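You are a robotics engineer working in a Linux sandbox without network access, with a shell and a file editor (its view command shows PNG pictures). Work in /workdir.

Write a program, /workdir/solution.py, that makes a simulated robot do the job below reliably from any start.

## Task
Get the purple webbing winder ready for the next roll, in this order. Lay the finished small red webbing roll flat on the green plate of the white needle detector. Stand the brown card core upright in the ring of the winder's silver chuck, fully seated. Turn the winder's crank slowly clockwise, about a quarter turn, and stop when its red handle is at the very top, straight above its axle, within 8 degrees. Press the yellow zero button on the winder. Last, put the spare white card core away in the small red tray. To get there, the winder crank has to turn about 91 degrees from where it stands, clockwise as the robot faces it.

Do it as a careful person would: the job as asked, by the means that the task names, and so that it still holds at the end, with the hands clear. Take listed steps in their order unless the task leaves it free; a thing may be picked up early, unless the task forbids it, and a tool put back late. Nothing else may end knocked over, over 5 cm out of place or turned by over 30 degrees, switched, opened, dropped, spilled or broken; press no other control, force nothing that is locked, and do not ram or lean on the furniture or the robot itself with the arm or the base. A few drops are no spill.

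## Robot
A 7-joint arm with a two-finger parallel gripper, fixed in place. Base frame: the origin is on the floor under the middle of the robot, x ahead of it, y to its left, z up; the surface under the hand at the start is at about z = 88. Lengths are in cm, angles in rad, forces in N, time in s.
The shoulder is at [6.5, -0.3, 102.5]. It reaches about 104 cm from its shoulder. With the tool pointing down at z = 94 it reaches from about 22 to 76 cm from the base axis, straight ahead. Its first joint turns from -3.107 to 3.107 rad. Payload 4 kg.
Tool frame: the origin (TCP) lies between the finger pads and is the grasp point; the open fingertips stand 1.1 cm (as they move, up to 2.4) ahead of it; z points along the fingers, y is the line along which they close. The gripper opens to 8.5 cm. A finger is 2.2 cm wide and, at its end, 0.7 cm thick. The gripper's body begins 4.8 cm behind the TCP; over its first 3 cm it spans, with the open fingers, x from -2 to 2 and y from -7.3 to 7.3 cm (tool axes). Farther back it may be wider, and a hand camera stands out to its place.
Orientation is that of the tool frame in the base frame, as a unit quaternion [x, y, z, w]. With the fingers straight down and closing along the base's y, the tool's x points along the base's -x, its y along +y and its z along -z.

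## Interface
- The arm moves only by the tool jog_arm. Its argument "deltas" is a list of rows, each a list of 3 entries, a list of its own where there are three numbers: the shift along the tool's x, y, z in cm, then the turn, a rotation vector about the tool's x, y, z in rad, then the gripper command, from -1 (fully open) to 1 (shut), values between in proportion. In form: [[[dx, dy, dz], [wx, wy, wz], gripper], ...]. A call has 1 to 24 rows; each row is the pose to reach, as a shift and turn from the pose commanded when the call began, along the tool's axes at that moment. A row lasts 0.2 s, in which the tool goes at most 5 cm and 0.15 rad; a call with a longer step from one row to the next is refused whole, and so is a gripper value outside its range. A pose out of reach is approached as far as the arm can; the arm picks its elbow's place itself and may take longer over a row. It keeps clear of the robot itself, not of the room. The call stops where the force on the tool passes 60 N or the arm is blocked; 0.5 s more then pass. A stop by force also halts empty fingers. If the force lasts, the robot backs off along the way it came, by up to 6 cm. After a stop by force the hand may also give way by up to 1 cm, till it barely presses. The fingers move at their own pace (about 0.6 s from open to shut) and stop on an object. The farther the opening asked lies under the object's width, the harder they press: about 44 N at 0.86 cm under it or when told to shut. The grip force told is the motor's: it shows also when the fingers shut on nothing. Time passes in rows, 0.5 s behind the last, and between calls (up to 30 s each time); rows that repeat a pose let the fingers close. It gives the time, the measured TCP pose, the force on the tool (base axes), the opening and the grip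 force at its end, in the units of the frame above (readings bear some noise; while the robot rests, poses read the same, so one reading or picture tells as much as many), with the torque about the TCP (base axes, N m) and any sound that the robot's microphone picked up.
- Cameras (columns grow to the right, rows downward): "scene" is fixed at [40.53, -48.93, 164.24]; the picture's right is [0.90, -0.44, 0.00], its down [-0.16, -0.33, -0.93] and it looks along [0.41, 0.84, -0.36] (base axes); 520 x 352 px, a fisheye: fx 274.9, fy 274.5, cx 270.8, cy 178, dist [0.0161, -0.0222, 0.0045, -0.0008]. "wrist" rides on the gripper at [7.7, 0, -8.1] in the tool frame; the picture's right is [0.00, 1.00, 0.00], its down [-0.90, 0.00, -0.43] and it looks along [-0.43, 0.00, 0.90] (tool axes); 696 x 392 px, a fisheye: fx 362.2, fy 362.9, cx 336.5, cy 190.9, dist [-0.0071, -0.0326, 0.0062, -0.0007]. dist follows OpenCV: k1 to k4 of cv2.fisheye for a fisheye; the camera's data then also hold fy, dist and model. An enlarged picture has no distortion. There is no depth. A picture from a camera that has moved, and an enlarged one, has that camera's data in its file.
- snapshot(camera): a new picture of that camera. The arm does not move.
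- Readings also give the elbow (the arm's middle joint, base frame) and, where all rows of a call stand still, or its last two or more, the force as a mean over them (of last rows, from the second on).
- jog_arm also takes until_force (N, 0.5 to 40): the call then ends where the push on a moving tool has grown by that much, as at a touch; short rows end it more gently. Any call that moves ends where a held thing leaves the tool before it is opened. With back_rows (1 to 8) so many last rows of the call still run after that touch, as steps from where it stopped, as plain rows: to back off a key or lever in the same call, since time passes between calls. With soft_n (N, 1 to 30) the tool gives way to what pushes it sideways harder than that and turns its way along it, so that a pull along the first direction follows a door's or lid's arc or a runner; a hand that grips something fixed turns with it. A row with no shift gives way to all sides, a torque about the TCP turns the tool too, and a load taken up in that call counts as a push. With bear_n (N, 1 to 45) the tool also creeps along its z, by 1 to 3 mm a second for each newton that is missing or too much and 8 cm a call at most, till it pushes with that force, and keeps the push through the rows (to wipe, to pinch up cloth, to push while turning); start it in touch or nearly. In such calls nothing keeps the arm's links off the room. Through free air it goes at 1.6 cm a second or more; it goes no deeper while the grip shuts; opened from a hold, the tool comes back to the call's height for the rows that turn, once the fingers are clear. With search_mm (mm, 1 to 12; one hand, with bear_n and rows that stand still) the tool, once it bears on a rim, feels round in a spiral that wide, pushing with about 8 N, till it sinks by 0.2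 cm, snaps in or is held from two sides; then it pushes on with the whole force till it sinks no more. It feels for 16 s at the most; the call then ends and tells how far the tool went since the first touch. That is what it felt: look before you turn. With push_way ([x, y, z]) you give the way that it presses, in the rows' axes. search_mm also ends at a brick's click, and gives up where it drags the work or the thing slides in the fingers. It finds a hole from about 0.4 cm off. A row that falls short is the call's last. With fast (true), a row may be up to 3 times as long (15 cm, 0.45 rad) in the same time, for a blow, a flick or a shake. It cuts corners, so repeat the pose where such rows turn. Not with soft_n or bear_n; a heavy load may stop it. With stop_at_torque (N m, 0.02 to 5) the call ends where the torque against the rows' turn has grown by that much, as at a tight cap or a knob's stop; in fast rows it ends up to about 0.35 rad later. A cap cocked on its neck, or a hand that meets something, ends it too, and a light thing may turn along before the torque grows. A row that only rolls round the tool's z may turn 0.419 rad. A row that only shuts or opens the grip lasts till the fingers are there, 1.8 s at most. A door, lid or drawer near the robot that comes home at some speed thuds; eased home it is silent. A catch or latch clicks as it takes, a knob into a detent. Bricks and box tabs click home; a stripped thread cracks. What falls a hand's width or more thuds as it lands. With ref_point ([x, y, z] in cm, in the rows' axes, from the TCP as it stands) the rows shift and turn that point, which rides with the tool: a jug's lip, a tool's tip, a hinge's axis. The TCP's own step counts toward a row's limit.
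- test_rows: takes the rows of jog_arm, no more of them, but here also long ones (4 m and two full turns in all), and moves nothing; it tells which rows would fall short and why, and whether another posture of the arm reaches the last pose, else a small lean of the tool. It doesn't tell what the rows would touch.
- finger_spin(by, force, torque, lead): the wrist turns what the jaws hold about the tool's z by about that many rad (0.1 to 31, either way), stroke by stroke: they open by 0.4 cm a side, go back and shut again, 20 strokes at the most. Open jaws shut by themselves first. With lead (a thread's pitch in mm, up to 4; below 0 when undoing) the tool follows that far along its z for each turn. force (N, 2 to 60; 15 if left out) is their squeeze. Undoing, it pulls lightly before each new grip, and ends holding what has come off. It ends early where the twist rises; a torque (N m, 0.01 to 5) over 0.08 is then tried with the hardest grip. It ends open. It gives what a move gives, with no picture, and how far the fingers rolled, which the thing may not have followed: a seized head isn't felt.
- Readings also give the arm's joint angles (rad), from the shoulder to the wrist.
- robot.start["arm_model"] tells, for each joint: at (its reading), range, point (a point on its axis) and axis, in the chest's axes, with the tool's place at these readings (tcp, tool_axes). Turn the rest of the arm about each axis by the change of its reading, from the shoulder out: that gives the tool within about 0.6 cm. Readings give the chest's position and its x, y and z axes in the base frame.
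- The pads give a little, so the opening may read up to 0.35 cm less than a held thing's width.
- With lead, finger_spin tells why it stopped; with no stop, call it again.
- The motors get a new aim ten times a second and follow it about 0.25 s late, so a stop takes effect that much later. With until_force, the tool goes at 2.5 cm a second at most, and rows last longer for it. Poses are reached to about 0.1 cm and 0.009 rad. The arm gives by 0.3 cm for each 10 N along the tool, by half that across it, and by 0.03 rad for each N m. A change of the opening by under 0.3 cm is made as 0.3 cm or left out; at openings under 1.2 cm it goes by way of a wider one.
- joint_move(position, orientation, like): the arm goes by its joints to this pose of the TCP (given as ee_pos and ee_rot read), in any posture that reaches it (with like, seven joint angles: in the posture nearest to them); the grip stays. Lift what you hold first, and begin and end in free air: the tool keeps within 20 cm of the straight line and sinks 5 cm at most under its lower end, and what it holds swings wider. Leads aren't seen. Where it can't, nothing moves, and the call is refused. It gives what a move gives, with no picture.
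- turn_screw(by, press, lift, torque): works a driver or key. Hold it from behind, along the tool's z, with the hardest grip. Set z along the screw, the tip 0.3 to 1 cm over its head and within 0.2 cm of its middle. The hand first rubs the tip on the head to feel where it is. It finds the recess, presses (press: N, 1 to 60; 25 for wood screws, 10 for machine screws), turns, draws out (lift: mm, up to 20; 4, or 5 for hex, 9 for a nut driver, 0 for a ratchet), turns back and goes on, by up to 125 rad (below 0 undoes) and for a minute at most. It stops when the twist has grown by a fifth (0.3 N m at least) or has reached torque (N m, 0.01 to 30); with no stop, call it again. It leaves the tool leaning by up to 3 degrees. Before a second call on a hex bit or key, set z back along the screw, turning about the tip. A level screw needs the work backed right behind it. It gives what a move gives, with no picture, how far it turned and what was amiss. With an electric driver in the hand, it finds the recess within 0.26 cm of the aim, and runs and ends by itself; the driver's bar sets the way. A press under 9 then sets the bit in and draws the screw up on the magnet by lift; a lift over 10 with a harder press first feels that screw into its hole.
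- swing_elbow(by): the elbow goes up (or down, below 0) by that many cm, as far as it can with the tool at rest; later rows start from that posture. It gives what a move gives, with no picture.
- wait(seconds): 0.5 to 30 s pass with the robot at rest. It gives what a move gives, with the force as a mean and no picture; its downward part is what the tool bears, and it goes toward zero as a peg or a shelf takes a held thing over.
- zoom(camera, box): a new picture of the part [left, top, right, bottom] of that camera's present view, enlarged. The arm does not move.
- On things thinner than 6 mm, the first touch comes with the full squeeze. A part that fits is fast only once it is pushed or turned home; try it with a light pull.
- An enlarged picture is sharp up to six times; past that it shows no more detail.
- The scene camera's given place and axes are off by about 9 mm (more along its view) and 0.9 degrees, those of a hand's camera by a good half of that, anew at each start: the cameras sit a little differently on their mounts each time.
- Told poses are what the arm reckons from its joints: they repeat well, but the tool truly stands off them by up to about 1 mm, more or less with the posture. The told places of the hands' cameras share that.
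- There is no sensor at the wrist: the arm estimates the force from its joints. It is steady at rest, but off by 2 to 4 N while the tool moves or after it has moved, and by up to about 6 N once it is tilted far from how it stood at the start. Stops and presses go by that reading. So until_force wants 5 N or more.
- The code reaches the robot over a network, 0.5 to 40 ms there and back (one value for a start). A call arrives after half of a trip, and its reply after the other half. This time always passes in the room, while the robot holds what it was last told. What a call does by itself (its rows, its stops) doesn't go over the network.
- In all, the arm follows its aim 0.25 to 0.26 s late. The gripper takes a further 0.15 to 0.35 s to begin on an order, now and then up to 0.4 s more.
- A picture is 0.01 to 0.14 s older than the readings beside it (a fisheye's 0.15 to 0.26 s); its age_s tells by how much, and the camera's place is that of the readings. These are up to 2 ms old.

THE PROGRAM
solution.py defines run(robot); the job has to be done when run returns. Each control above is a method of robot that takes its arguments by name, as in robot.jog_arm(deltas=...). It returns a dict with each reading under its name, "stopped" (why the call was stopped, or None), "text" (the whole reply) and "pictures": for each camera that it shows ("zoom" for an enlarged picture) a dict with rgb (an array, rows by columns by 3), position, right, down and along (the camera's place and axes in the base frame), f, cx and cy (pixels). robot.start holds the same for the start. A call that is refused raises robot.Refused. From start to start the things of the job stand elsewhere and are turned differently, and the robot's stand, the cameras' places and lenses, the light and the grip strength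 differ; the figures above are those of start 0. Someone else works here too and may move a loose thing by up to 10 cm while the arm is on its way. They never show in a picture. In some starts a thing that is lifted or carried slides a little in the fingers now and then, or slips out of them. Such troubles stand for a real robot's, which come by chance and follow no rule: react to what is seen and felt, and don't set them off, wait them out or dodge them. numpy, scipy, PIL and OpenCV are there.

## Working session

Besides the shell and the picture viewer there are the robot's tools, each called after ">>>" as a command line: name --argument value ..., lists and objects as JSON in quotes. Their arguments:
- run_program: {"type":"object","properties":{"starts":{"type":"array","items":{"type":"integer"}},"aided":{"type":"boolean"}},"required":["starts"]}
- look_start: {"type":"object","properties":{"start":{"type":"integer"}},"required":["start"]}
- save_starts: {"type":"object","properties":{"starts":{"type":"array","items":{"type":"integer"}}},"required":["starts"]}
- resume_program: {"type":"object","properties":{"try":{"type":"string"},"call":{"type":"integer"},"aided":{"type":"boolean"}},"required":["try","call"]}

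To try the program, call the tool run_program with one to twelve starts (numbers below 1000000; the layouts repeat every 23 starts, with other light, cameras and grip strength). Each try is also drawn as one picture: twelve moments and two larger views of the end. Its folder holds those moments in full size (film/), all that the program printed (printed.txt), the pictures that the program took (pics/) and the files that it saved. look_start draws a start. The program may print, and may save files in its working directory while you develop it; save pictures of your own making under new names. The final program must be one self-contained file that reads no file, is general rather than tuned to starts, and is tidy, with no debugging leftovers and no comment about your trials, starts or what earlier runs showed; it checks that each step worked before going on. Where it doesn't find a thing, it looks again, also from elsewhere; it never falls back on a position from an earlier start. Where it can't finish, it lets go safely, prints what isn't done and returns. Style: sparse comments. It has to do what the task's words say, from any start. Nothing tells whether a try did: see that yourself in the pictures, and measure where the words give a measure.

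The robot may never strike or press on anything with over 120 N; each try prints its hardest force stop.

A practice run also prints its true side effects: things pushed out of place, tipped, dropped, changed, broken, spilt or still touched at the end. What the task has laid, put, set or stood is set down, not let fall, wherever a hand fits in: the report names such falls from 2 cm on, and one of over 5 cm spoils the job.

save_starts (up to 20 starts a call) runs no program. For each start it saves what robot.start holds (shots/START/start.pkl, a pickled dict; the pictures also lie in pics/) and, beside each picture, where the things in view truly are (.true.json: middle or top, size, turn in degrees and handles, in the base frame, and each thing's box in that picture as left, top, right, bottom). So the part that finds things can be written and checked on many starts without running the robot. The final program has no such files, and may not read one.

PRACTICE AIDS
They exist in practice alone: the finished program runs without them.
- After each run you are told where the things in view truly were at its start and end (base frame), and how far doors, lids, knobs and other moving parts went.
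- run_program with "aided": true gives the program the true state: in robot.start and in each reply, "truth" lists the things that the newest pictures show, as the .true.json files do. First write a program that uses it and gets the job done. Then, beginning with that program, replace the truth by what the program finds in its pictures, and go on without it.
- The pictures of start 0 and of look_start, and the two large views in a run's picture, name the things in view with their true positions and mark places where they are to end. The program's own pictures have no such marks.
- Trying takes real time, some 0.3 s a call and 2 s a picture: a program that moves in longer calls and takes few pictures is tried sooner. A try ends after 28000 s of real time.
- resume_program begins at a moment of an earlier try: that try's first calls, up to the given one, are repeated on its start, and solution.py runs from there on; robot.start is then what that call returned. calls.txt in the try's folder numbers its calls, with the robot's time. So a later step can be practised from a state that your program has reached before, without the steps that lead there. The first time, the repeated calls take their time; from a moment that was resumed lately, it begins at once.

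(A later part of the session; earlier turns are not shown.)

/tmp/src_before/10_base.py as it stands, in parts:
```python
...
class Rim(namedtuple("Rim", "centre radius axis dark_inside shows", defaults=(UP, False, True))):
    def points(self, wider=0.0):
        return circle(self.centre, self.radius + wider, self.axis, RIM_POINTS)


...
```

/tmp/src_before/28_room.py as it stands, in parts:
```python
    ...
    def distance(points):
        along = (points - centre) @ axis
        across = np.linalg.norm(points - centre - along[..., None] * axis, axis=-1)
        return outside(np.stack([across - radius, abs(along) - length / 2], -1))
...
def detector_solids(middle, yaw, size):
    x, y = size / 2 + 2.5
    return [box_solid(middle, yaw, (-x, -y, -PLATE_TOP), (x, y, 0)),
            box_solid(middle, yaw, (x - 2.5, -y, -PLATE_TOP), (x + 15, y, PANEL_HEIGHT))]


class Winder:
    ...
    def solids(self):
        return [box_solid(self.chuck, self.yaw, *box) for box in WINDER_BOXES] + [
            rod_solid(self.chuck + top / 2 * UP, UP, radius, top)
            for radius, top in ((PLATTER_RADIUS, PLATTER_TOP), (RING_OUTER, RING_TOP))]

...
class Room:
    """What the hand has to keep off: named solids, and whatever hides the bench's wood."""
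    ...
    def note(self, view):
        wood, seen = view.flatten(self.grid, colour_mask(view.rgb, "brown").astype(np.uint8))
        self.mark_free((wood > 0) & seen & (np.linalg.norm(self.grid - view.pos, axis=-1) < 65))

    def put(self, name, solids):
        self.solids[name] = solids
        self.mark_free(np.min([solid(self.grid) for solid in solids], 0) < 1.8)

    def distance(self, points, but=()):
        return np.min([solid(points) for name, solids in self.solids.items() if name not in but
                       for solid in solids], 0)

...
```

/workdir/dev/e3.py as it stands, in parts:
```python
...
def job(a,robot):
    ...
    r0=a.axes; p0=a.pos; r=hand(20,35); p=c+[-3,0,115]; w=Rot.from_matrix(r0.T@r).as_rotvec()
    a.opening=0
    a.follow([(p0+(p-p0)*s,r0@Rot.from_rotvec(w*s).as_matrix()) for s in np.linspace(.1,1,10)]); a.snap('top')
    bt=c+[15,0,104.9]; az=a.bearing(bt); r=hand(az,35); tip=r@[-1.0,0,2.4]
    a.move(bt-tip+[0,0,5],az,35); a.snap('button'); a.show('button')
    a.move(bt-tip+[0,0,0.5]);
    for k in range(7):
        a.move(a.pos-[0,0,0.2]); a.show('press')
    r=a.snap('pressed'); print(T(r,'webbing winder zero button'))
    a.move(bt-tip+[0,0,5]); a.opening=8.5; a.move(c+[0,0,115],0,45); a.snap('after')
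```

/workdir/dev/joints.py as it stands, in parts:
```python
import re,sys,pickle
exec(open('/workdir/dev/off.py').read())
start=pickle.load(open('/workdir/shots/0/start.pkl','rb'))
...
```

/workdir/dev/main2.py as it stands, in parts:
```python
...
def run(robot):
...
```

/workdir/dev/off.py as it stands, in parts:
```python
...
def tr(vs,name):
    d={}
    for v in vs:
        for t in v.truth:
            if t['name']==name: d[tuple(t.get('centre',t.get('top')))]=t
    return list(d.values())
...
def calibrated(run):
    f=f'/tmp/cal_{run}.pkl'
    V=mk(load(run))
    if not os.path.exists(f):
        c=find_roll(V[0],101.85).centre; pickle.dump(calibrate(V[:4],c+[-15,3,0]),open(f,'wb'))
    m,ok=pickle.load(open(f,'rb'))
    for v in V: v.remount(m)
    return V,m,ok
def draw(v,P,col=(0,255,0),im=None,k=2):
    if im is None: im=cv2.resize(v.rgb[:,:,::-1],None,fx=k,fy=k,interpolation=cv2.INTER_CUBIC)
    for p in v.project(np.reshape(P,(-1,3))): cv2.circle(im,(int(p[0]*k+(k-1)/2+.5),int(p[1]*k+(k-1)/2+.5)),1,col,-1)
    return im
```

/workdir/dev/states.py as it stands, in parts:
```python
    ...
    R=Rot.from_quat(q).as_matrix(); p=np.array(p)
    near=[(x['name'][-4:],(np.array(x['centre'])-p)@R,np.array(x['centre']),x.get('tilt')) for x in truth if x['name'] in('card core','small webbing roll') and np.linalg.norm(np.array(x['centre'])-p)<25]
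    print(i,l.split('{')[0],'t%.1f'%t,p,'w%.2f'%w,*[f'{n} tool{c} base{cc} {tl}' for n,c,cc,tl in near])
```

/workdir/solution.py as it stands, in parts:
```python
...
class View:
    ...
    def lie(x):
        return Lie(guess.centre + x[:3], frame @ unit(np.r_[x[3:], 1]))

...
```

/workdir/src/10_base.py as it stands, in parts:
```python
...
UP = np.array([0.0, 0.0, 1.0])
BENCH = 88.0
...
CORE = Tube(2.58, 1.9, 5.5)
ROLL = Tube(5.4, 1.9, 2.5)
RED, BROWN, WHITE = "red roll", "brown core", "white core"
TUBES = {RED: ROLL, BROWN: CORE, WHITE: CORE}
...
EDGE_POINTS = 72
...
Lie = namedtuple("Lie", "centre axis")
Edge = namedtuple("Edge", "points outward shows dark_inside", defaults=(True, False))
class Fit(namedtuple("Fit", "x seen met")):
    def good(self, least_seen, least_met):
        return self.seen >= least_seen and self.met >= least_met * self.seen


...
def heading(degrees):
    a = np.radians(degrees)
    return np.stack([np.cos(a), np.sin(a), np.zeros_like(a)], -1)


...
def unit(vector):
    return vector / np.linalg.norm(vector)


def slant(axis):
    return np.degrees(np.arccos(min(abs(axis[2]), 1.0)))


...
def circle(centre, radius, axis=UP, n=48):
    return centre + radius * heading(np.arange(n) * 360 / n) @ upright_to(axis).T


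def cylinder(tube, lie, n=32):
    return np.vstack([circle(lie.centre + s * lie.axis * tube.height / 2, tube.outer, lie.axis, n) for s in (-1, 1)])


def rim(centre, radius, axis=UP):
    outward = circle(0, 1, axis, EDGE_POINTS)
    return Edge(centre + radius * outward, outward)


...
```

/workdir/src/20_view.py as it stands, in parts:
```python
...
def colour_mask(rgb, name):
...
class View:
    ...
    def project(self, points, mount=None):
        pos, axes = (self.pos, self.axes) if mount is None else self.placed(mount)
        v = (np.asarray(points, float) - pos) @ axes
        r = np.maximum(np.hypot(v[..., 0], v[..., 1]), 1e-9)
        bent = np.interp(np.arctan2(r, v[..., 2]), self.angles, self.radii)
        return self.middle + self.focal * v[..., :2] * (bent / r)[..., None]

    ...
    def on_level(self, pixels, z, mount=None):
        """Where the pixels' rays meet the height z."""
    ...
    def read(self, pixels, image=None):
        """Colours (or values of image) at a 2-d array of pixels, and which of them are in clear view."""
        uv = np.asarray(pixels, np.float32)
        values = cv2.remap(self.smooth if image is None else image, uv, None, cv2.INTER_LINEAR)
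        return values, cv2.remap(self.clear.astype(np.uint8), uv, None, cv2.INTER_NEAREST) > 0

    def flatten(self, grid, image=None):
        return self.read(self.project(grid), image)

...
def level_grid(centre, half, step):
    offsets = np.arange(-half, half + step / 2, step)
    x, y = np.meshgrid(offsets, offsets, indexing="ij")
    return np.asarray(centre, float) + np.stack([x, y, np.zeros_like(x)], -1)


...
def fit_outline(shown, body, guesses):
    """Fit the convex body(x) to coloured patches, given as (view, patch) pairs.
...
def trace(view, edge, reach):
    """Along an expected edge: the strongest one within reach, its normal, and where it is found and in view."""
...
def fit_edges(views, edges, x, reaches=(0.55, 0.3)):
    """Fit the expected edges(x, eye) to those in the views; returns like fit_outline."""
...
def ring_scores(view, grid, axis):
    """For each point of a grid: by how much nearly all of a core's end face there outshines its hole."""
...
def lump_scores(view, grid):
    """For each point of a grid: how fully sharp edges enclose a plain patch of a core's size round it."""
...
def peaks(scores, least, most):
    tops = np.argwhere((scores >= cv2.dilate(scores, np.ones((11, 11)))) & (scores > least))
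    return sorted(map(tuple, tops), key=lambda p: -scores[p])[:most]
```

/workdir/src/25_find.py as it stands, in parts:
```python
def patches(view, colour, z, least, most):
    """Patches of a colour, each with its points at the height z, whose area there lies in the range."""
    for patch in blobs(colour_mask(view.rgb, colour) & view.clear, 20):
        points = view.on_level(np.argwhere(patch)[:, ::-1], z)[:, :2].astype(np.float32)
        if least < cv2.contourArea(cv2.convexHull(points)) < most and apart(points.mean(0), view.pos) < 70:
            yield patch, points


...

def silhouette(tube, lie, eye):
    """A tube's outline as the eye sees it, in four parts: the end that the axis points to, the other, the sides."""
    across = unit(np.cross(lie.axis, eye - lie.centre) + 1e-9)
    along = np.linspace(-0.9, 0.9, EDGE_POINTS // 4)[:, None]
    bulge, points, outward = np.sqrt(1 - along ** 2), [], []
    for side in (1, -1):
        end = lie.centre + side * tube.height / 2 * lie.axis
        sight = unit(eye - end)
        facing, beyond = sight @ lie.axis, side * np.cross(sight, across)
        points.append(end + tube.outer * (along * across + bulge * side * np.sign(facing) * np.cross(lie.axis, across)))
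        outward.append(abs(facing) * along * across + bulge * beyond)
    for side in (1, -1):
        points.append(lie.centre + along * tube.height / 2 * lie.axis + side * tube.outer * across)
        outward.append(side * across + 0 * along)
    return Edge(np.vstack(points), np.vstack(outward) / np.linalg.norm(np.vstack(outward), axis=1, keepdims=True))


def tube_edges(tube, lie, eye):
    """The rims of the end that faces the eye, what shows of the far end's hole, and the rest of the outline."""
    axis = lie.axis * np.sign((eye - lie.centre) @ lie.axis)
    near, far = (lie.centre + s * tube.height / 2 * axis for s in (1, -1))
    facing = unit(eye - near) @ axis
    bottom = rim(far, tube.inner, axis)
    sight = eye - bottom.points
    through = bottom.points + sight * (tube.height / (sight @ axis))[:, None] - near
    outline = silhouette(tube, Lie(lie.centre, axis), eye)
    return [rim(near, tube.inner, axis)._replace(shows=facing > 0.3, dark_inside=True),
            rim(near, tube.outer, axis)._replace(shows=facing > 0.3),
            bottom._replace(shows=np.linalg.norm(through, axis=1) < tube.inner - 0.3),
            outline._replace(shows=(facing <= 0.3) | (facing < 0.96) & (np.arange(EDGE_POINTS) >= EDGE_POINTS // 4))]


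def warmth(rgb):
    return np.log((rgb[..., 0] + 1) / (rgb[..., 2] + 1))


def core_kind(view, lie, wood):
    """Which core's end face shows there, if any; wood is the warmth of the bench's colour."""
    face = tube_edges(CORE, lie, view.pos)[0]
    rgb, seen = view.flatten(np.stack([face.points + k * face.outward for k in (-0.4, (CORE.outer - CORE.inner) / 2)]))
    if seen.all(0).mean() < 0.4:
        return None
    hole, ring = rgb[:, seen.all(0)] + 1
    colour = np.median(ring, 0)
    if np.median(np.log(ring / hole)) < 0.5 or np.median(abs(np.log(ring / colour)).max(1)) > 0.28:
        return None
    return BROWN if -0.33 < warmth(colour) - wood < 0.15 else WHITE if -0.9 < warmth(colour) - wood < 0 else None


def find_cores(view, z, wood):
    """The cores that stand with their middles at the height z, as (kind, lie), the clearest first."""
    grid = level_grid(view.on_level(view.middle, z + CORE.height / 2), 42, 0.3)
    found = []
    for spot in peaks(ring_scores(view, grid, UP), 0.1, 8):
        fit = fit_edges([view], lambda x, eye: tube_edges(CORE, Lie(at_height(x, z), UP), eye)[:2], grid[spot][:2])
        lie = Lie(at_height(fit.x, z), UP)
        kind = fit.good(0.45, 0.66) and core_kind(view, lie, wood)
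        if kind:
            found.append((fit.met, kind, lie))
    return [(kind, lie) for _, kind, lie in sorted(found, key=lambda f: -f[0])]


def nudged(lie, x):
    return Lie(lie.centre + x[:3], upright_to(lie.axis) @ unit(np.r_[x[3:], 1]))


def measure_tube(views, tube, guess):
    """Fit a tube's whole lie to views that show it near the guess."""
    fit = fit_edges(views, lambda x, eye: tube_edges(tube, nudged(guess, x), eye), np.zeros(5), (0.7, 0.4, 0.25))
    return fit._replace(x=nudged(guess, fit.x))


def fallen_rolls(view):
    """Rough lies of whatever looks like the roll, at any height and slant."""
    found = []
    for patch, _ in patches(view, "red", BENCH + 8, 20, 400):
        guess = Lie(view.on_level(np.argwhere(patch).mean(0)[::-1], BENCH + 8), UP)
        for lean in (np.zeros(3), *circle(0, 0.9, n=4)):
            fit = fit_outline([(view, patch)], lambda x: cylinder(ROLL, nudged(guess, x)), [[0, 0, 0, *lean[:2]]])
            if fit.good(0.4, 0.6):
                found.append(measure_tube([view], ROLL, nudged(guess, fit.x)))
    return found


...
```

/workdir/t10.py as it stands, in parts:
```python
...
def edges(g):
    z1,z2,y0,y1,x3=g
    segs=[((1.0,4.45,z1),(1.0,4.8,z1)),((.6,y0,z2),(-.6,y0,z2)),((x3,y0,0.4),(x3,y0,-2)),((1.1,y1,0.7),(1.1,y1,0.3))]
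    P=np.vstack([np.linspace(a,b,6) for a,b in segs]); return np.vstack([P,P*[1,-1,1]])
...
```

View /workdir/v/a.png

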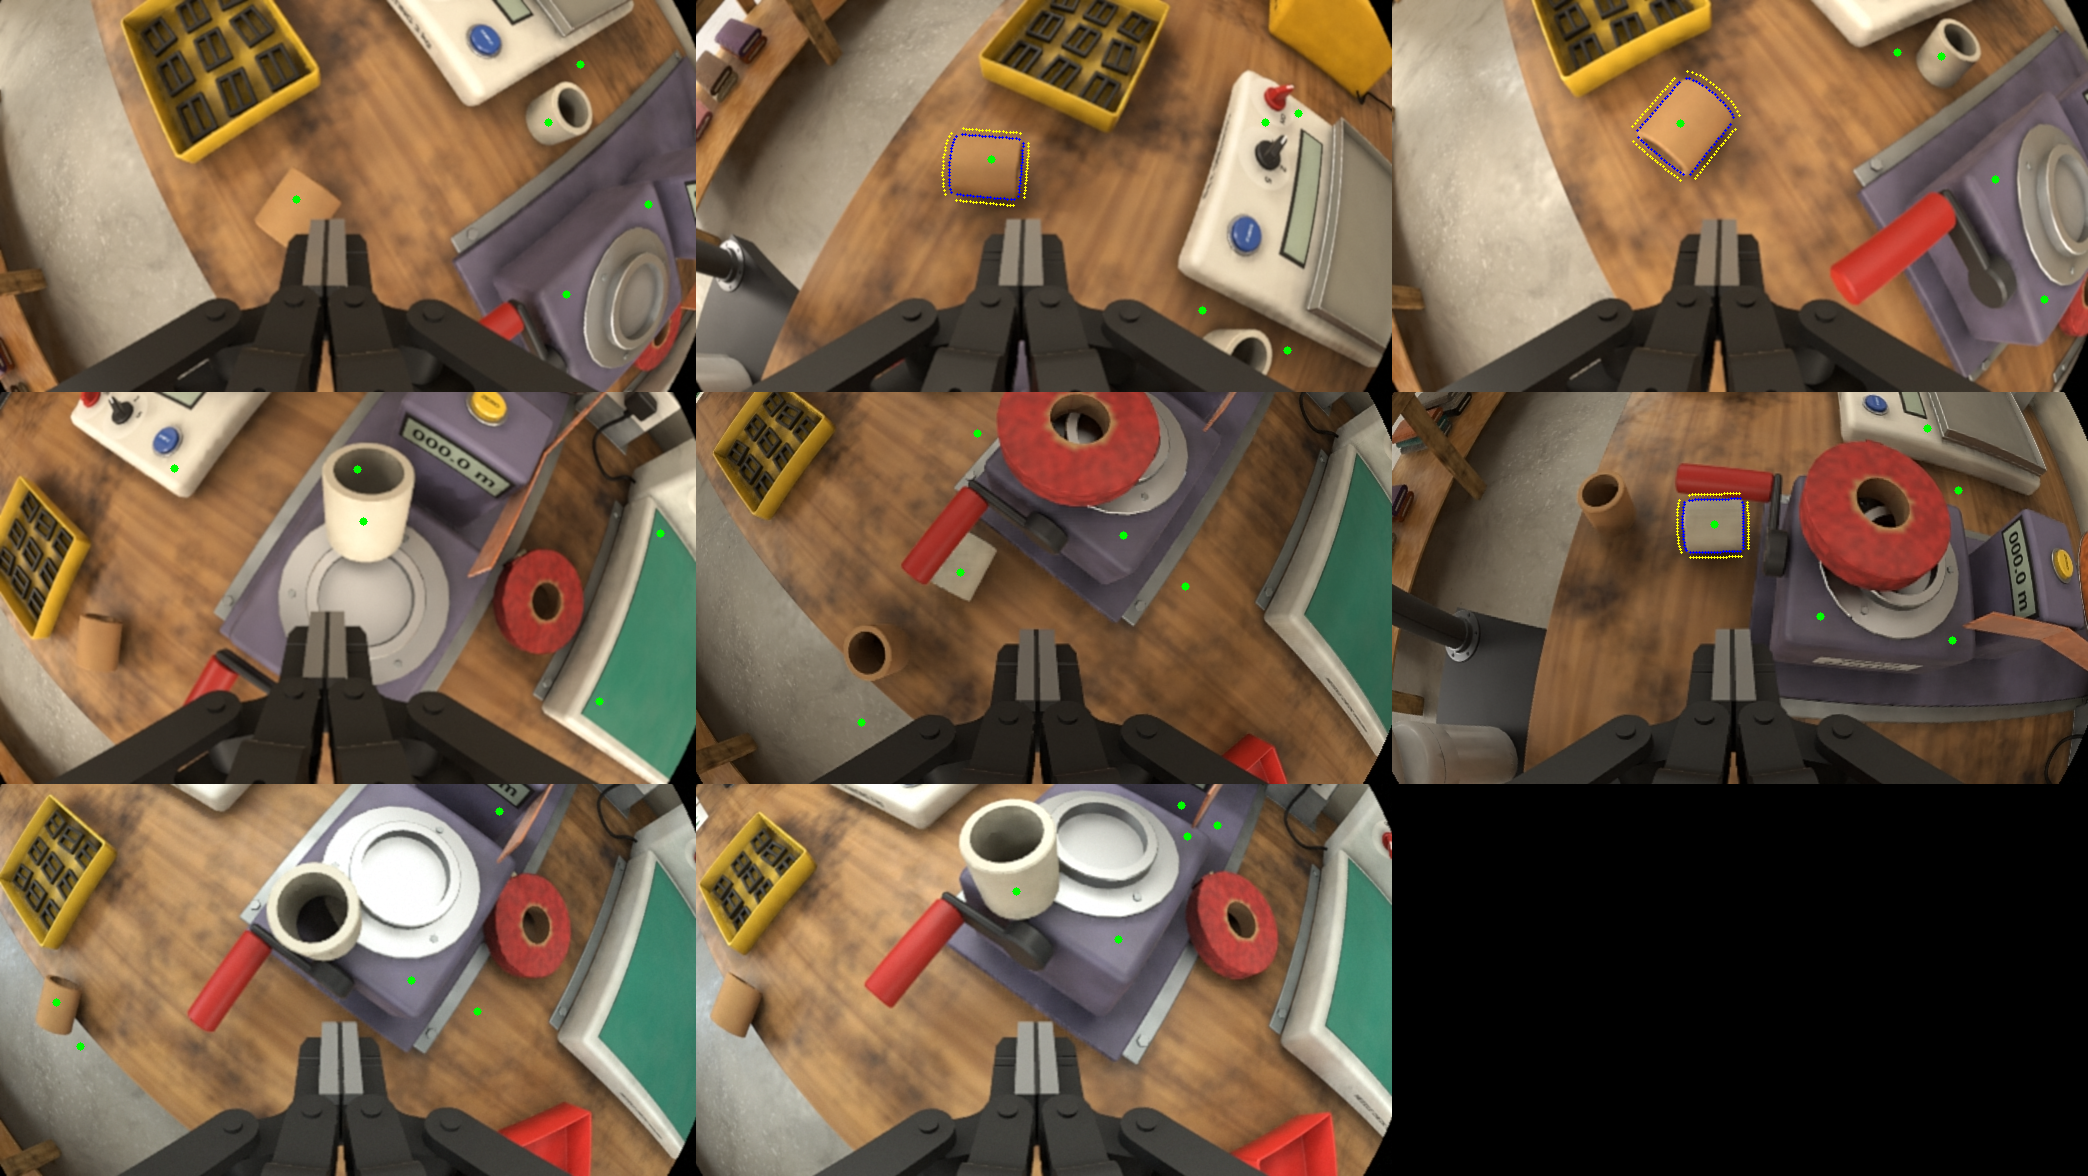

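```bash
cd /workdir && python - <<'EOF'
s=open('src/25_find.py').read()
i=s.index("def core_kind");j=s.index("def find_cores")
s=s[:i]+'''def core_kind(view, lie, wood):
    """Which core shows there, if any; wood is the warmth of the bench's colour."""
    hole, face = tube_edges(CORE, lie, view.pos)[:2]
    lying = slant(lie.axis) > 60
    card = rim(lie.centre, 1.2, unit(view.pos - lie.centre)).points if lying else (hole.points + face.points) / 2
    rgb, seen = view.flatten(np.stack([card, hole.points - 0.4 * hole.outward]))
    if seen.all(0).mean() < 0.4:
        return None
    card, inside = rgb[:, seen.all(0)] + 1
    colour = np.median(card, 0)
    if np.median(abs(np.log(card / colour)).max(1)) > 0.28 or not lying and np.median(np.log(card / inside)) < 0.5:
        return None
    return BROWN if -0.33 < warmth(colour) - wood < 0.15 else WHITE if -0.8 < warmth(colour) - wood < 0 else None


'''+s[j:]
s=s.replace("(0.7, 0.4, 0.25))","(0.8, 0.5, 0.35))")
i=s.index("def fallen_rolls")
s=s[:i]+'''def roll_guesses(view):
    """Rough lies of whatever looks like the roll, at any height and slant."""
    for patch, _ in patches(view, "red", BENCH + 8, 25, 400):
        guess = Lie(view.on_level(np.argwhere(patch).mean(0)[::-1], BENCH + 8), UP)
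        for lean in (np.zeros(3), *circle(0, 0.9, n=4)):
            fit = fit_outline([(view, patch)], lambda x: cylinder(ROLL, nudged(guess, x)), [[0, 0, 0, *lean[:2]]])
            if fit.good(0.4, 0.6):
                yield nudged(guess, fit.x)


def core_guesses(view):
    """Rough lies of whatever looks like a core, standing or leaning at any height, or on its side."""
    def grid_at(height, step):
        return level_grid(view.on_level(view.middle, BENCH + height), view.pos[2] - BENCH - height, step)

    axes = [UP, *(unit(UP + lean) for lean in circle(0, 0.55, n=6))]
    for height in (6, 12, 17):
        grid = grid_at(height, 0.35)
        scores = np.array([ring_scores(view, grid, axis) for axis in axes])
        for i, j in peaks(scores.max(0), 0.25, 3):
            for k in {0, *np.argsort(-scores[:, i, j])[:2]}:
                yield Lie(grid[i, j] - CORE.height / 2 * axes[k], axes[k])
    for height in (3, 14):
        grid = grid_at(height, 0.16)
        for spot in peaks(lump_scores(view, grid), 0.6, 10):
            for yaw in range(0, 180, 30):
                yield Lie(grid[spot], heading(yaw))
'''
open('src/25_find.py','w').write(s)
EOF
cat > dev/t_fall.py <<'EOF'
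exec(open('/workdir/dev/off.py').read())
import time
from multiprocessing import Pool
def one(run):
    out=[]
    V,m,ok=calibrated(run)
    ch=np.array(tr(V,'webbing winder zero button')[0]['centre'])-[15,0,0]; ch[2]=88
    W=Winder(ch,ch+[15,0,16.9]); room=Room(ch); room.put('winder',W.solids()); room.put('det',detector_solids(*[p for p in map(find_plate,V[:6]) if p][-1]))
    wood=np.median(np.concatenate([warmth(view.smooth[colour_mask(view.rgb, "brown") & view.clear]) for view in V[:4]]))
    for name in TAGS:
      sight=[]
      tube=TUBES[name]
      for i,v in enumerate(V):
        if v.tag!=name: continue
        t0=time.process_time()
        ok=lambda lie: room.distance(lie.centre,['clutter'])>-1 and (name==RED or core_kind(v,lie,wood)==name)
        G=[g for g in (roll_guesses(v) if name==RED else core_guesses(v)) if ok(g)]
        fits=[measure_tube([v],tube,g) for g in G]
        fits=[f for f in fits if f.good(0.5,0.7) and ok(f.x)]
        dt=time.process_time()-t0
        T=[t for t in v.truth if t['name']==('small webbing roll' if v.tag==RED else 'card core')]
        def d(f):
            t=min(T,key=lambda t:np.linalg.norm(f.x.centre-t['centre']))
            return 'e%.1f s%.0f/%d %.2f/%.2f'%(np.linalg.norm(f.x.centre-t['centre']),slant(f.x.axis),t['tilt'],f.met/f.seen,f.seen)
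        keep=[]
        for f in sorted(fits,key=lambda f:-f.met):
            if not any(np.linalg.norm(f.x.centre-k.x.centre)<1 and abs(f.x.axis@k.x.axis)>0.9 for k in keep): keep.append(f)
        pairs=[]
        for f in keep[:4]:
            for w,g in sight:
                if np.linalg.norm(f.x.centre-g.x.centre)<3: pairs.append(measure_tube([w,v],tube,Lie((f.x.centre+g.x.centre)/2,f.x.axis)))
        sight+=[(v,f) for f in keep[:4]]
        out.append(f'{run[9:]} {i} {name[0]} {dt:.1f}s g{len(G)} '+' | '.join(map(d,keep[:3]))+'  PAIR '+' | '.join(map(d,sorted(pairs,key=lambda f:-f.met)[:2])))
    return out
TAGS=[{'r':RED,'b':BROWN,'w':WHITE}[c] for c in sys.argv[1]]
with Pool(2) as p:
    for o in p.map(one,sys.argv[2:]): print('\n'.join(o))
EOF
export OMP_NUM_THREADS=1; python dev/t_fall.py w 013_start1 013_start3 013_start4 013_start5 013_start7; python dev/t_fall.py b 013_start4 013_start1; python dev/t_fall.py r 013_start3 013_start7 013_start9
```

```text
1 16 w 8.4s g39   PAIR 
1 17 w 14.7s g71 e0.2 s26/25 0.89/1.00  PAIR 
1 18 w 5.6s g33 e0.2 s26/25 0.84/1.00  PAIR e0.2 s25/25 0.74/1.00
1 19 w 1.3s g3   PAIR 
3 16 w 14.3s g75 e0.2 s7/7 0.89/1.00  PAIR 
3 17 w 12.9s g74   PAIR 
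3 18 w 15.1s g107 e0.1 s6/7 0.93/1.00  PAIR e0.1 s7/7 0.91/1.00
3 19 w 15.3s g92 e0.1 s6/7 0.90/1.00  PAIR e0.1 s6/7 0.90/1.00 | e0.1 s7/7 0.84/1.00
4 16 w 8.9s g47 e0.1 s26/26 0.83/1.00  PAIR 
4 17 w 18.7s g97   PAIR 
4 18 w 20.9s g109 e28.3 s86/90 0.82/1.00  PAIR 
4 19 w 11.9s g77   PAIR 
5 20 w 11.2s g71 e0.3 s1/0 0.87/1.00  PAIR 
5 21 w 15.2s g74 e0.3 s1/0 0.91/1.00 | e16.5 s86/0 0.76/1.00  PAIR e0.2 s1/0 0.81/1.00
5 22 w 18.8s g88 e0.3 s1/0 0.87/1.00  PAIR e0.2 s1/0 0.88/1.00 | e0.2 s2/0 0.77/1.00
5 23 w 10.2s g48 e0.6 s2/0 0.87/0.72  PAIR e0.2 s1/0 0.91/0.87 | e0.2 s1/0 0.89/0.88
7 16 w 6.8s g46   PAIR 
7 17 w 11.2s g62   PAIR 
7 18 w 11.2s g67 e0.7 s88/90 0.94/1.00  PAIR 
7 19 w 4.5s g22 e2.3 s84/90 0.71/1.00  PAIR e0.7 s88/90 0.38/1.00
4 11 b 1.7s g10 e0.2 s89/90 0.98/0.69  PAIR 
4 12 b 1.4s g6   PAIR 
4 13 b 4.9s g29 e0.8 s84/90 0.94/1.00 | e3.2 s74/90 0.82/1.00  PAIR e0.2 s85/90 0.91/0.84
4 14 b 5.0s g22 e0.3 s85/90 0.90/1.00  PAIR e0.2 s90/90 0.85/1.00 | e0.3 s87/90 0.91/0.85
1 11 b 3.3s g14   PAIR 
1 12 b 5.1s g27 e16.2 s84/0 0.74/1.00  PAIR 
1 13 b 2.0s g11 e0.1 s1/0 0.88/0.98 | e1.4 s29/0 0.72/1.00  PAIR 
1 14 b 1.8s g9   PAIR 
3 6 r 1.4s g5 e0.2 s14/10 0.90/0.97  PAIR 
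3 7 r 1.1s g0   PAIR 
3 8 r 2.9s g7 e0.3 s10/10 0.81/1.00  PAIR e0.1 s11/10 0.81/0.98
3 9 r 1.5s g5 e0.2 s10/10 0.81/1.00  PAIR e0.1 s10/10 0.79/0.99 | e0.1 s10/10 0.77/1.00
7 6 r 1.2s g2 e0.1 s2/0 0.82/0.91  PAIR 
7 7 r 2.0s g4   PAIR 
7 8 r 1.0s g1   PAIR 
7 9 r 1.8s g3 e18.2 s52/0 0.85/1.00  PAIR 
9 6 r 1.0s g4   PAIR 
9 7 r 1.2s g4   PAIR 
9 8 r 0.4s g0   PAIR 
9 9 r 0.9s g4   PAIR 
```

```bash
cd /workdir && cat > dev/t_dbg.py <<'EOF'
exec(open('/workdir/dev/off.py').read())
ims=[]
cases=[('013_start1',11,BROWN,[44.5,13.2,90.75]),('013_start1',12,BROWN,[44.5,13.2,90.75]),('013_start1',14,BROWN,[44.5,13.2,90.75]),('013_start4',17,WHITE,[55.6,30.2,102.6]),('013_start4',18,WHITE,[55.6,30.2,102.6]),('013_start3',17,WHITE,[44.3,29.6,102.0]),('013_start1',16,WHITE,[56.0,18.6,102.6]),('013_start9',6,RED,[58,32.9,101.85]),('013_start9',7,RED,[58,32.9,101.85]),('013_start7',8,RED,[48.5,29.3,101.85])]
for run,i,name,p in cases:
    V,m,ok=calibrated(run); v=V[i]; p=np.array(p); tube=TUBES[name]
    wood=np.median(np.concatenate([warmth(view.smooth[colour_mask(view.rgb, "brown") & view.clear]) for view in V[:4]]))
    f=max((measure_tube([v],tube,Lie(p,unit(UP+l))) for l in [np.zeros(3),*circle(0,0.45,n=8)]),key=lambda f:f.met)
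    G=list(roll_guesses(v) if name==RED else core_guesses(v))
    g=min(G,key=lambda g:np.linalg.norm(g.centre-p)+5*np.linalg.norm(np.cross(g.axis,f.x.axis)))
    print(run,i,'true-init e%.2f met %.2f seen %.2f'%(np.linalg.norm(f.x.centre-p),f.met,f.seen),name!=RED and core_kind(v,f.x,wood),'| best guess',g.centre-p,'%.0f'%np.degrees(np.arccos(abs(g.axis@f.x.axis))),name!=RED and core_kind(v,g,wood),'dist %.0f'%np.linalg.norm(v.pos-p))
    im=cv2.resize(v.rgb[:,:,::-1],None,fx=2,fy=2,interpolation=cv2.INTER_CUBIC)
    for e in tube_edges(tube,f.x,v.pos):
        px,n,found,seen=trace(v,e,0.35)
        if seen.any(): draw(v,e.points[seen],(255,0,0),im,2)
        for q in px[found]: cv2.circle(im,(int(q[0]*2+1),int(q[1]*2+1)),1,(0,255,0),-1)
    h=190 if name!=RED else 330
    u=(2*v.project(p)).clip([h,h],[1392-h,784-h]).astype(int)
    ims.append(cv2.resize(im[u[1]-h:u[1]+h,u[0]-h:u[0]+h],(380,380),interpolation=cv2.INTER_AREA))
cv2.imwrite('/workdir/v/a.png',grid(ims,5))
EOF
python dev/t_dbg.py
```

```text
013_start1 11 true-init e8.70 met 0.61 seen 0.83 None | best guess [-0.07  0.12  0.5 ] 15 brown core dist 30
013_start1 12 true-init e0.23 met 0.75 seen 0.92 brown core | best guess [-0.3   0.72  0.5 ] 1 brown core dist 30
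013_start1 14 true-init e0.13 met 0.93 seen 1.00 brown core | best guess [-0.55 -0.14  0.5 ] 2 brown core dist 26
013_start4 17 true-init e0.23 met 0.91 seen 1.00 white core | best guess [-0.24 -0.37 -0.01] 12 None dist 24
013_start4 18 true-init e0.16 met 0.85 seen 1.00 white core | best guess [ 0.11 -0.01 -0.01] 12 white core dist 22
013_start3 17 true-init e0.20 met 0.70 seen 1.00 white core | best guess [-0.82  0.35  0.25] 6 white core dist 23
013_start1 16 true-init e0.19 met 0.78 seen 0.96 white core | best guess [-0.3   0.83 -0.01] 12 white core dist 21
013_start9 6 true-init e0.32 met 0.62 seen 1.00 False | best guess [-0.24 -0.04  0.04] 0 False dist 20
013_start9 7 true-init e0.37 met 0.56 seen 0.86 False | best guess [-0.19 -0.06  0.09] 2 False dist 18
013_start7 8 true-init e0.15 met 0.73 seen 1.00 False | best guess [-0.23 -0.36 -0.83] 55 False dist 21
```

View /workdir/v/a.png

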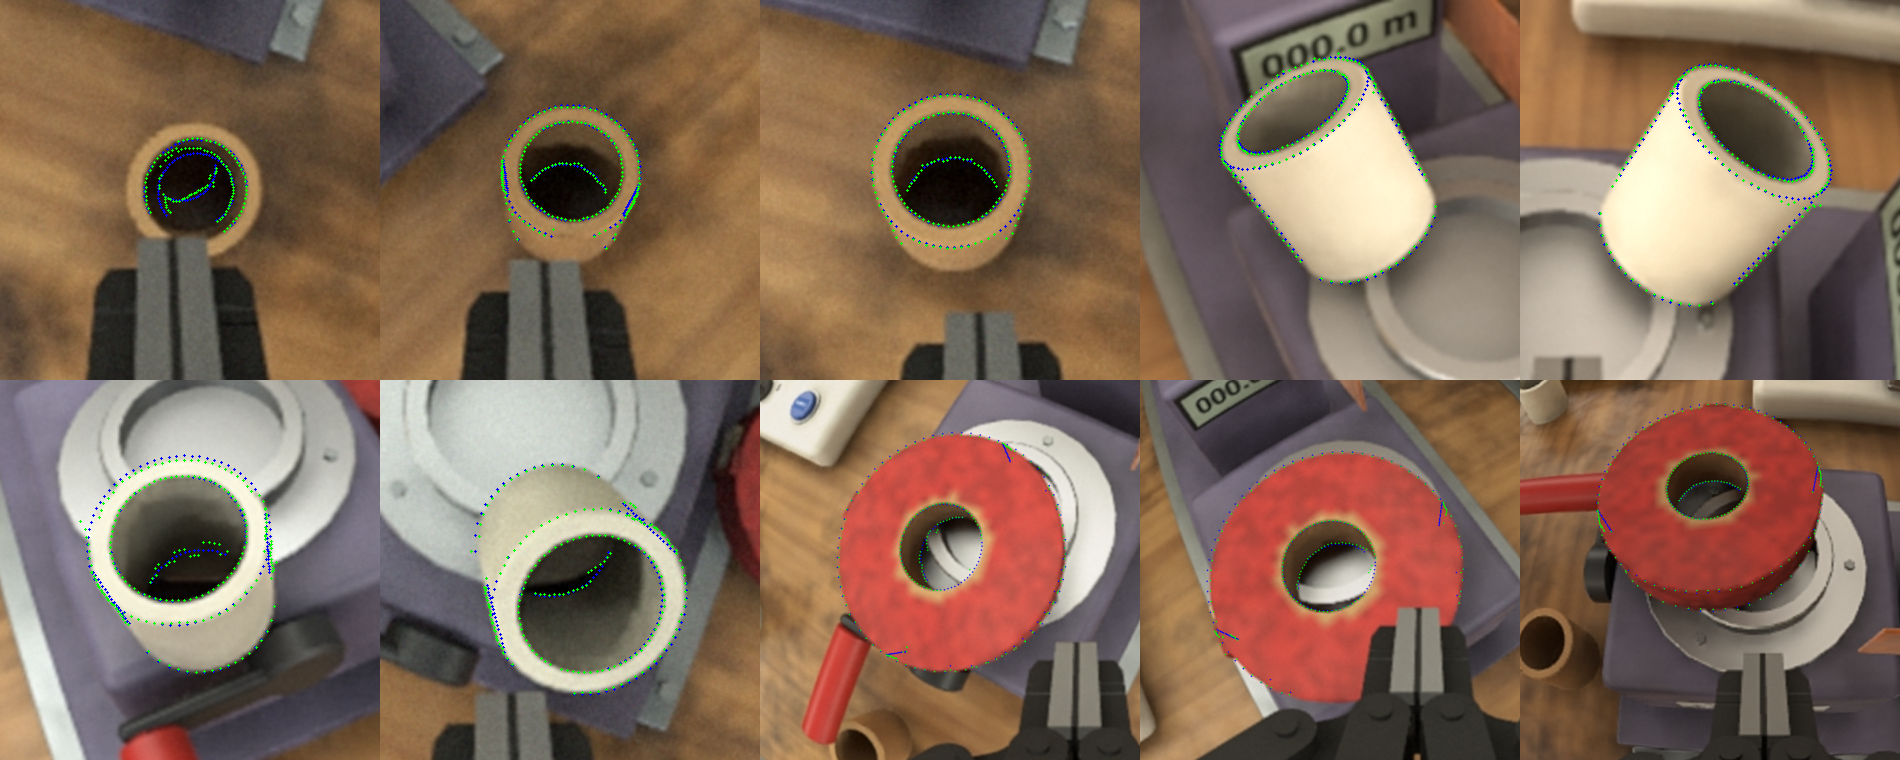

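```bash
cd /workdir && python - <<'EOF'
s=open('src/25_find.py').read()
i=s.index("def silhouette");j=s.index("def warmth")
s=s[:i]+'''def tube_edges(tube, lie, eye):
    """The inner and outer rim of the end that faces the eye, then the rest of the tube's outline."""
    axis = lie.axis * np.copysign(1, (eye - lie.centre) @ lie.axis)
    near, far = (lie.centre + s * tube.height / 2 * axis for s in (1, -1))
    facing, aside = unit(eye - near) @ axis, np.cross(axis, eye - near) + 1e-9
    frame = np.array([np.cross(unit(aside), axis), unit(aside), axis])
    visible = np.degrees(np.arccos(min(tube.outer / np.linalg.norm(aside), 1)))
    t = np.linspace(-0.9, 0.9, EDGE_POINTS // 4)
    angles = np.r_[180 + t * (180 - visible) if facing > 0 else t * visible, t * visible, [visible] * len(t), [-visible] * len(t)]
    points = lie.centre + (tube.outer * heading(angles) + np.r_[1 + 0 * t, 0 * t - 1, t, t][:, None] * tube.height / 2 * UP) @ frame
    tangents = np.vstack([heading(angles[:2 * len(t)] + 90), [UP] * 2 * len(t)]) @ frame
    outward = np.cross(tangents, eye - points)
    outline = Edge(points, outward / np.linalg.norm(outward, axis=1, keepdims=True),
                   np.repeat([facing < 0.3, facing < 0.92, facing < 0.8, facing < 0.8], len(t)))
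    return [rim(near, tube.inner, axis)._replace(shows=facing >= 0.3, dark_inside=tube == CORE),
            rim(near, tube.outer, axis)._replace(shows=facing >= 0.3), outline]


'''+s[j:]
s=s.replace("(0.8, 0.5, 0.35))","(0.55, 0.45, 0.3))")
s=s.replace('''    fit = fit_edges(views, lambda x, eye: tube_edges(tube, nudged(guess, x), eye), np.zeros(5), (0.55, 0.45, 0.3))
''','''    fit = fit_edges(views, lambda x, eye: tube_edges(tube, nudged(guess, x), eye), np.zeros(5), (0.55, 0.45, 0.3))
''')
open('src/25_find.py','w').write(s)
s=open('dev/t_fall.py').read()
s=s.replace("room.distance(lie.centre,['clutter'])>-1","0.3<room.distance(lie.centre)<tube.outer+1.5").replace("    wood=","    [room.note(v) for v in V]\n    wood=").replace("f.good(0.5,0.7)","f.good(0.5,0.6)")
open('dev/t_fall.py','w').write(s)
EOF
python dev/t_dbg.py
export OMP_NUM_THREADS=1; python dev/t_fall.py w 013_start1 013_start3 013_start4 013_start5 013_start7; python dev/t_fall.py b 013_start4 013_start1; python dev/t_fall.py r 013_start3 013_start7 013_start9
```

```text
013_start1 11 true-init e0.51 met 0.71 seen 0.74 brown core | best guess [-0.07  0.12  0.5 ] 9 brown core dist 30
013_start1 12 true-init e0.21 met 0.91 seen 0.97 brown core | best guess [-0.3   0.72  0.5 ] 1 brown core dist 30
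013_start1 14 true-init e0.17 met 0.96 seen 1.00 brown core | best guess [-0.55 -0.14  0.5 ] 2 brown core dist 26
013_start4 17 true-init e0.22 met 0.92 seen 1.00 white core | best guess [-0.24 -0.37 -0.01] 12 None dist 24
013_start4 18 true-init e0.12 met 0.93 seen 1.00 white core | best guess [ 0.11 -0.01 -0.01] 12 white core dist 22
013_start3 17 true-init e0.16 met 0.79 seen 1.00 white core | best guess [-0.82  0.35  0.25] 6 white core dist 23
013_start1 16 true-init e0.13 met 0.94 seen 0.96 white core | best guess [ 0.36 -0.32 -0.01] 15 white core dist 21
013_start9 6 true-init e0.28 met 0.90 seen 1.00 False | best guess [-0.24 -0.04  0.04] 1 False dist 20
013_start9 7 true-init e0.32 met 0.65 seen 0.79 False | best guess [-0.19 -0.06  0.09] 1 False dist 18
013_start7 8 true-init e0.12 met 0.96 seen 1.00 False | best guess [-0.23 -0.36 -0.83] 56 False dist 21
1 16 w 3.0s g15 e0.1 s25/25 0.98/0.96 | e1.1 s29/25 0.63/0.93  PAIR 
1 17 w 4.6s g22 e0.2 s25/25 0.92/1.00 | e2.8 s32/25 0.67/1.00 | e20.1 s81/25 0.61/1.00  PAIR e0.1 s25/25 0.91/0.98 | e0.1 s25/25 0.91/0.98
1 18 w 4.0s g21 e0.3 s27/25 0.98/1.00 | e1.4 s30/25 0.85/1.00 | e16.5 s84/0 0.64/1.00  PAIR e0.3 s25/25 0.89/1.00 | e0.2 s25/25 0.91/0.98
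1 19 w 1.2s g3 e0.3 s24/25 0.97/1.00  PAIR e0.1 s25/25 0.93/0.98 | e0.1 s25/25 0.93/0.98
3 16 w 7.6s g69 e0.4 s10/7 0.93/1.00 | e6.3 s83/90 0.64/1.00 | e5.6 s84/7 0.62/1.00  PAIR 
3 17 w 4.2s g32 e0.3 s5/7 0.83/1.00  PAIR e0.2 s6/7 0.83/1.00
3 18 w 10.0s g82 e0.1 s6/7 0.97/1.00 | e2.6 s15/7 0.62/1.00  PAIR e0.2 s6/7 0.95/1.00 | e0.2 s6/7 0.95/1.00
3 19 w 13.7s g79 e0.1 s6/7 0.94/1.00 | e14.2 s89/7 0.61/1.00  PAIR e0.1 s6/7 0.94/1.00 | e0.1 s6/7 0.94/1.00
4 16 w 5.6s g30 e0.1 s26/26 0.84/1.00 | e21.2 s90/90 0.67/1.00  PAIR 
4 17 w 20.6s g85 e42.6 s88/26 0.71/1.00 | e21.7 s90/90 0.61/1.00  PAIR e21.4 s87/90 0.63/1.00
4 18 w 15.4s g99 e0.2 s31/26 0.69/1.00 | e3.1 s25/26 0.68/1.00 | e1.4 s88/26 0.65/1.00  PAIR e0.1 s27/26 0.90/1.00 | e0.8 s87/26 0.31/1.00
4 19 w 12.4s g70 e5.6 s88/26 0.63/0.71  PAIR 
5 20 w 7.9s g48 e0.4 s5/0 0.91/1.00 | e11.2 s77/0 0.69/1.00 | e11.9 s86/0 0.66/1.00  PAIR 
5 21 w 9.9s g56 e0.2 s0/0 0.96/1.00 | e10.8 s87/0 0.62/0.95  PAIR e0.2 s1/0 0.90/1.00 | e10.9 s87/0 0.58/0.98
5 22 w 5.6s g27 e0.2 s1/0 0.96/1.00 | e12.8 s84/0 0.60/0.81  PAIR e0.2 s1/0 0.97/1.00 | e0.2 s1/0 0.89/1.00
5 23 w 8.2s g41 e0.3 s2/0 0.91/0.73 | e13.4 s88/0 0.61/1.00 | e16.2 s89/0 0.61/1.00  PAIR e0.2 s1/0 0.94/0.86 | e0.2 s1/0 0.94/0.86
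7 16 w 4.3s g23 e1.1 s88/90 0.69/1.00  PAIR 
7 17 w 3.3s g20 e18.6 s84/90 0.64/1.00 | e44.6 s90/90 0.63/1.00  PAIR 
7 18 w 2.8s g13 e0.3 s89/90 0.89/1.00 | e0.9 s87/90 0.61/1.00  PAIR e0.7 s76/90 0.42/1.00 | e0.6 s88/90 0.11/1.00
7 19 w 3.1s g16 e0.7 s88/90 0.71/1.00 | e2.1 s84/90 0.69/1.00 | e0.9 s77/90 0.68/1.00  PAIR e0.3 s88/90 0.89/1.00 | e0.3 s88/90 0.88/1.00
4 11 b 2.5s g10 e0.3 s87/90 0.87/0.72  PAIR 
4 12 b 1.8s g6   PAIR 
4 13 b 4.4s g23 e0.2 s89/90 0.89/1.00 | e33.0 s87/0 0.67/1.00  PAIR e0.2 s90/90 0.90/0.84
4 14 b 2.9s g22 e0.2 s86/90 0.89/1.00 | e7.3 s85/0 0.61/1.00 | e13.8 s81/0 0.61/1.00  PAIR e0.2 s90/90 0.89/1.00 | e0.3 s87/90 0.93/0.84
1 11 b 3.0s g14 e0.6 s10/0 0.95/0.74 | e4.8 s89/0 0.63/1.00 | e5.1 s89/0 0.61/1.00  PAIR 
1 12 b 5.0s g27 e23.2 s85/0 0.75/1.00 | e16.3 s83/0 0.74/1.00 | e15.1 s88/0 0.65/1.00  PAIR 
1 13 b 2.0s g8 e0.2 s1/0 0.99/1.00 | e1.7 s39/0 0.91/1.00  PAIR e0.2 s0/0 0.97/0.87 | e1.0 s30/0 0.48/0.86
1 14 b 2.0s g9   PAIR 
3 6 r 1.2s g5 e0.2 s13/10 0.92/0.97  PAIR 
3 7 r 1.1s g0   PAIR 
3 8 r 2.1s g6 e0.2 s10/10 0.98/1.00 | e0.2 s48/10 0.65/1.00  PAIR e0.1 s12/10 0.94/0.99 | e0.0 s15/10 0.87/1.00
3 9 r 0.7s g5 e0.2 s10/10 0.92/1.00  PAIR e0.1 s11/10 0.94/1.00 | e0.1 s12/10 0.93/1.00
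7 6 r 0.9s g2 e0.1 s1/0 0.84/0.91  PAIR 
7 7 r 1.4s g4 e0.2 s1/0 0.96/0.87 | e0.3 s41/0 0.68/0.89  PAIR e0.1 s0/0 0.87/0.88 | e0.2 s45/0 0.46/0.87
7 8 r 0.9s g1   PAIR 
7 9 r 1.5s g3 e17.8 s53/0 0.81/1.00 | e16.6 s59/0 0.71/1.00  PAIR 
9 6 r 0.7s g4 e0.3 s1/0 0.89/1.00 | e0.3 s39/0 0.64/1.00  PAIR 
9 7 r 0.8s g4 e0.3 s3/0 0.81/0.79 | e0.5 s40/0 0.68/0.82  PAIR e0.3 s2/0 0.83/0.89 | e0.3 s2/0 0.83/0.89
9 8 r 0.3s g0   PAIR 
9 9 r 0.5s g3   PAIR 
```

```bash
cd /workdir && python - <<'EOF'
exec(open('/workdir/dev/off.py').read())
V,m,ok=calibrated('013_start1'); p=np.array([44.5,13.2,90.75])
ch=np.array([60.8,22,88]); W=Winder(ch,ch+[15,0,16.9]); room=Room(ch); room.put('winder',W.solids()); [room.note(v) for v in V]
for i in (12,14):
    v=V[i]
    for g in core_guesses(v):
        if np.linalg.norm(g.centre-p)<2 and slant(g.axis)<45:
            f=measure_tube([v],CORE,g); print(i,g.centre-p,slant(g.axis),room.distance(g.centre),f.x.centre-p,slant(f.x.axis),f.met,f.seen,room.distance(f.x.centre))
EOF
```

```text
12 [-0.3   0.72  0.5 ] 0.0 3.25 [0.83 1.11 0.93] 32.350400355734294 0.4506172839506173 0.808641975308642 3.682478989413127
14 [-0.55 -0.14  0.5 ] 0.0 3.25 [-0.48  0.96  0.26] 30.24123455447122 0.5493827160493827 1.0 3.008524166289348
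14 [-1.21 -1.28  0.84] 28.810793742973065 3.590406251139214 [-0.78 -1.09  0.36] 23.232485294084647 0.5 0.9494949494949495 3.1112005404641963
```

```bash
cd /workdir && python - <<'EOF'
s=open('src/25_find.py').read()
s=s.replace('''    fit = fit_edges(views, lambda x, eye: tube_edges(tube, nudged(guess, x), eye), np.zeros(5), (0.55, 0.45, 0.3))
''','''    def edges(x, eye):
        return tube_edges(tube, nudged(guess, x), eye)

    # the outer rim is left out at first: from afar it is easily taken for the inner one
    rough = fit_edges(views, lambda x, eye: edges(x, eye)[::2], np.zeros(5), [0.8])
    fit = fit_edges(views, edges, rough.x, (0.4, 0.3)) if rough.good(0.3, 0.4) else rough
''')
open('src/25_find.py','w').write(s)
s=open('dev/t_fall.py').read()
s=s.replace("f.good(0.5,0.6)","f.good(0.5,0.72)")
open('dev/t_fall.py','w').write(s)
EOF
export OMP_NUM_THREADS=1; python dev/t_fall.py w 013_start1 013_start3 013_start4 013_start5 013_start7; python dev/t_fall.py b 013_start4 013_start1 013_start5; python dev/t_fall.py r 013_start3 013_start7 013_start9
```

```text
1 16 w 1.8s g15 e0.1 s25/25 0.98/0.96  PAIR 
1 17 w 2.3s g22 e0.2 s25/25 0.93/1.00  PAIR e0.1 s25/25 0.89/0.98
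1 18 w 2.2s g21 e0.2 s27/25 0.98/1.00 | e1.5 s31/25 0.85/1.00  PAIR e0.2 s25/25 0.91/0.98 | e0.3 s25/25 0.88/1.00
1 19 w 1.1s g3 e0.5 s29/25 0.81/0.98  PAIR e0.1 s25/25 0.93/0.98 | e0.2 s26/25 0.87/1.00
3 16 w 4.4s g69 e0.4 s10/7 0.93/1.00 | e1.3 s29/7 0.76/1.00  PAIR 
3 17 w 3.7s g32 e0.2 s6/7 0.78/1.00  PAIR e0.2 s6/7 0.82/1.00 | e0.2 s6/7 0.82/1.00
3 18 w 5.0s g82 e0.1 s6/7 0.97/1.00  PAIR e0.2 s6/7 0.96/1.00 | e0.1 s6/7 0.94/1.00
3 19 w 3.8s g79 e0.0 s6/7 0.94/1.00  PAIR e0.1 s6/7 0.95/1.00 | e0.1 s6/7 0.91/1.00
4 16 w 2.9s g30 e0.1 s26/26 0.85/1.00 | e21.4 s87/90 0.72/1.00  PAIR 
4 17 w 5.4s g85   PAIR 
4 18 w 6.9s g99 e0.1 s26/26 0.91/1.00  PAIR e0.1 s27/26 0.90/1.00
4 19 w 5.2s g70   PAIR 
5 20 w 4.1s g48 e0.4 s5/0 0.92/1.00  PAIR 
5 21 w 3.3s g56 e0.2 s0/0 0.97/1.00  PAIR e0.2 s1/0 0.91/1.00
5 22 w 1.7s g27 e0.2 s1/0 0.96/1.00 | e21.8 s90/0 0.74/1.00  PAIR e0.2 s0/0 0.97/1.00 | e0.2 s1/0 0.89/1.00
5 23 w 2.1s g41 e0.3 s2/0 0.90/0.73  PAIR e0.2 s1/0 0.95/0.86 | e0.2 s1/0 0.94/0.86
7 16 w 2.5s g23   PAIR 
7 17 w 2.1s g20   PAIR 
7 18 w 1.9s g13 e0.4 s88/90 0.92/1.00  PAIR 
7 19 w 1.1s g16   PAIR 
4 11 b 1.3s g10   PAIR 
4 12 b 1.2s g6   PAIR 
4 13 b 2.3s g23 e0.2 s89/90 0.88/1.00  PAIR 
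4 14 b 2.0s g22 e0.1 s86/90 0.89/1.00  PAIR e0.2 s90/90 0.88/1.00
1 11 b 1.9s g14 e4.7 s84/0 0.74/1.00  PAIR 
1 12 b 2.8s g27 e16.2 s84/0 0.76/1.00  PAIR 
1 13 b 1.5s g8 e0.2 s1/0 0.99/1.00 | e1.7 s39/0 0.90/1.00  PAIR 
1 14 b 1.3s g9 e0.2 s1/0 0.96/1.00  PAIR e0.3 s2/0 0.97/1.00 | e0.7 s10/0 0.36/1.00
5 12 b 2.5s g21 e0.2 s1/0 0.99/1.00 | e17.3 s88/0 0.74/1.00  PAIR 
5 13 b 2.1s g20 e18.1 s88/0 0.74/1.00  PAIR e17.3 s80/0 0.62/1.00
5 14 b 0.8s g0   PAIR 
5 15 b 1.3s g12   PAIR 
3 6 r 1.1s g5 e0.2 s14/10 0.91/0.98  PAIR 
3 7 r 1.1s g0   PAIR 
3 8 r 2.4s g6 e0.2 s10/10 0.97/1.00  PAIR e0.1 s12/10 0.94/0.99
3 9 r 1.2s g5 e0.2 s10/10 0.93/1.00  PAIR e0.1 s12/10 0.94/1.00 | e0.1 s12/10 0.92/0.98
7 6 r 0.9s g2 e0.2 s1/0 0.84/0.90  PAIR 
7 7 r 1.7s g4   PAIR 
7 8 r 0.7s g1   PAIR 
7 9 r 1.4s g3 e18.6 s52/0 0.81/1.00  PAIR 
9 6 r 1.3s g4 e0.3 s1/0 0.89/1.00  PAIR 
9 7 r 1.7s g4 e0.3 s3/0 0.80/0.79  PAIR e0.3 s2/0 0.83/0.89
9 8 r 0.6s g0   PAIR 
9 9 r 0.5s g3   PAIR 
```

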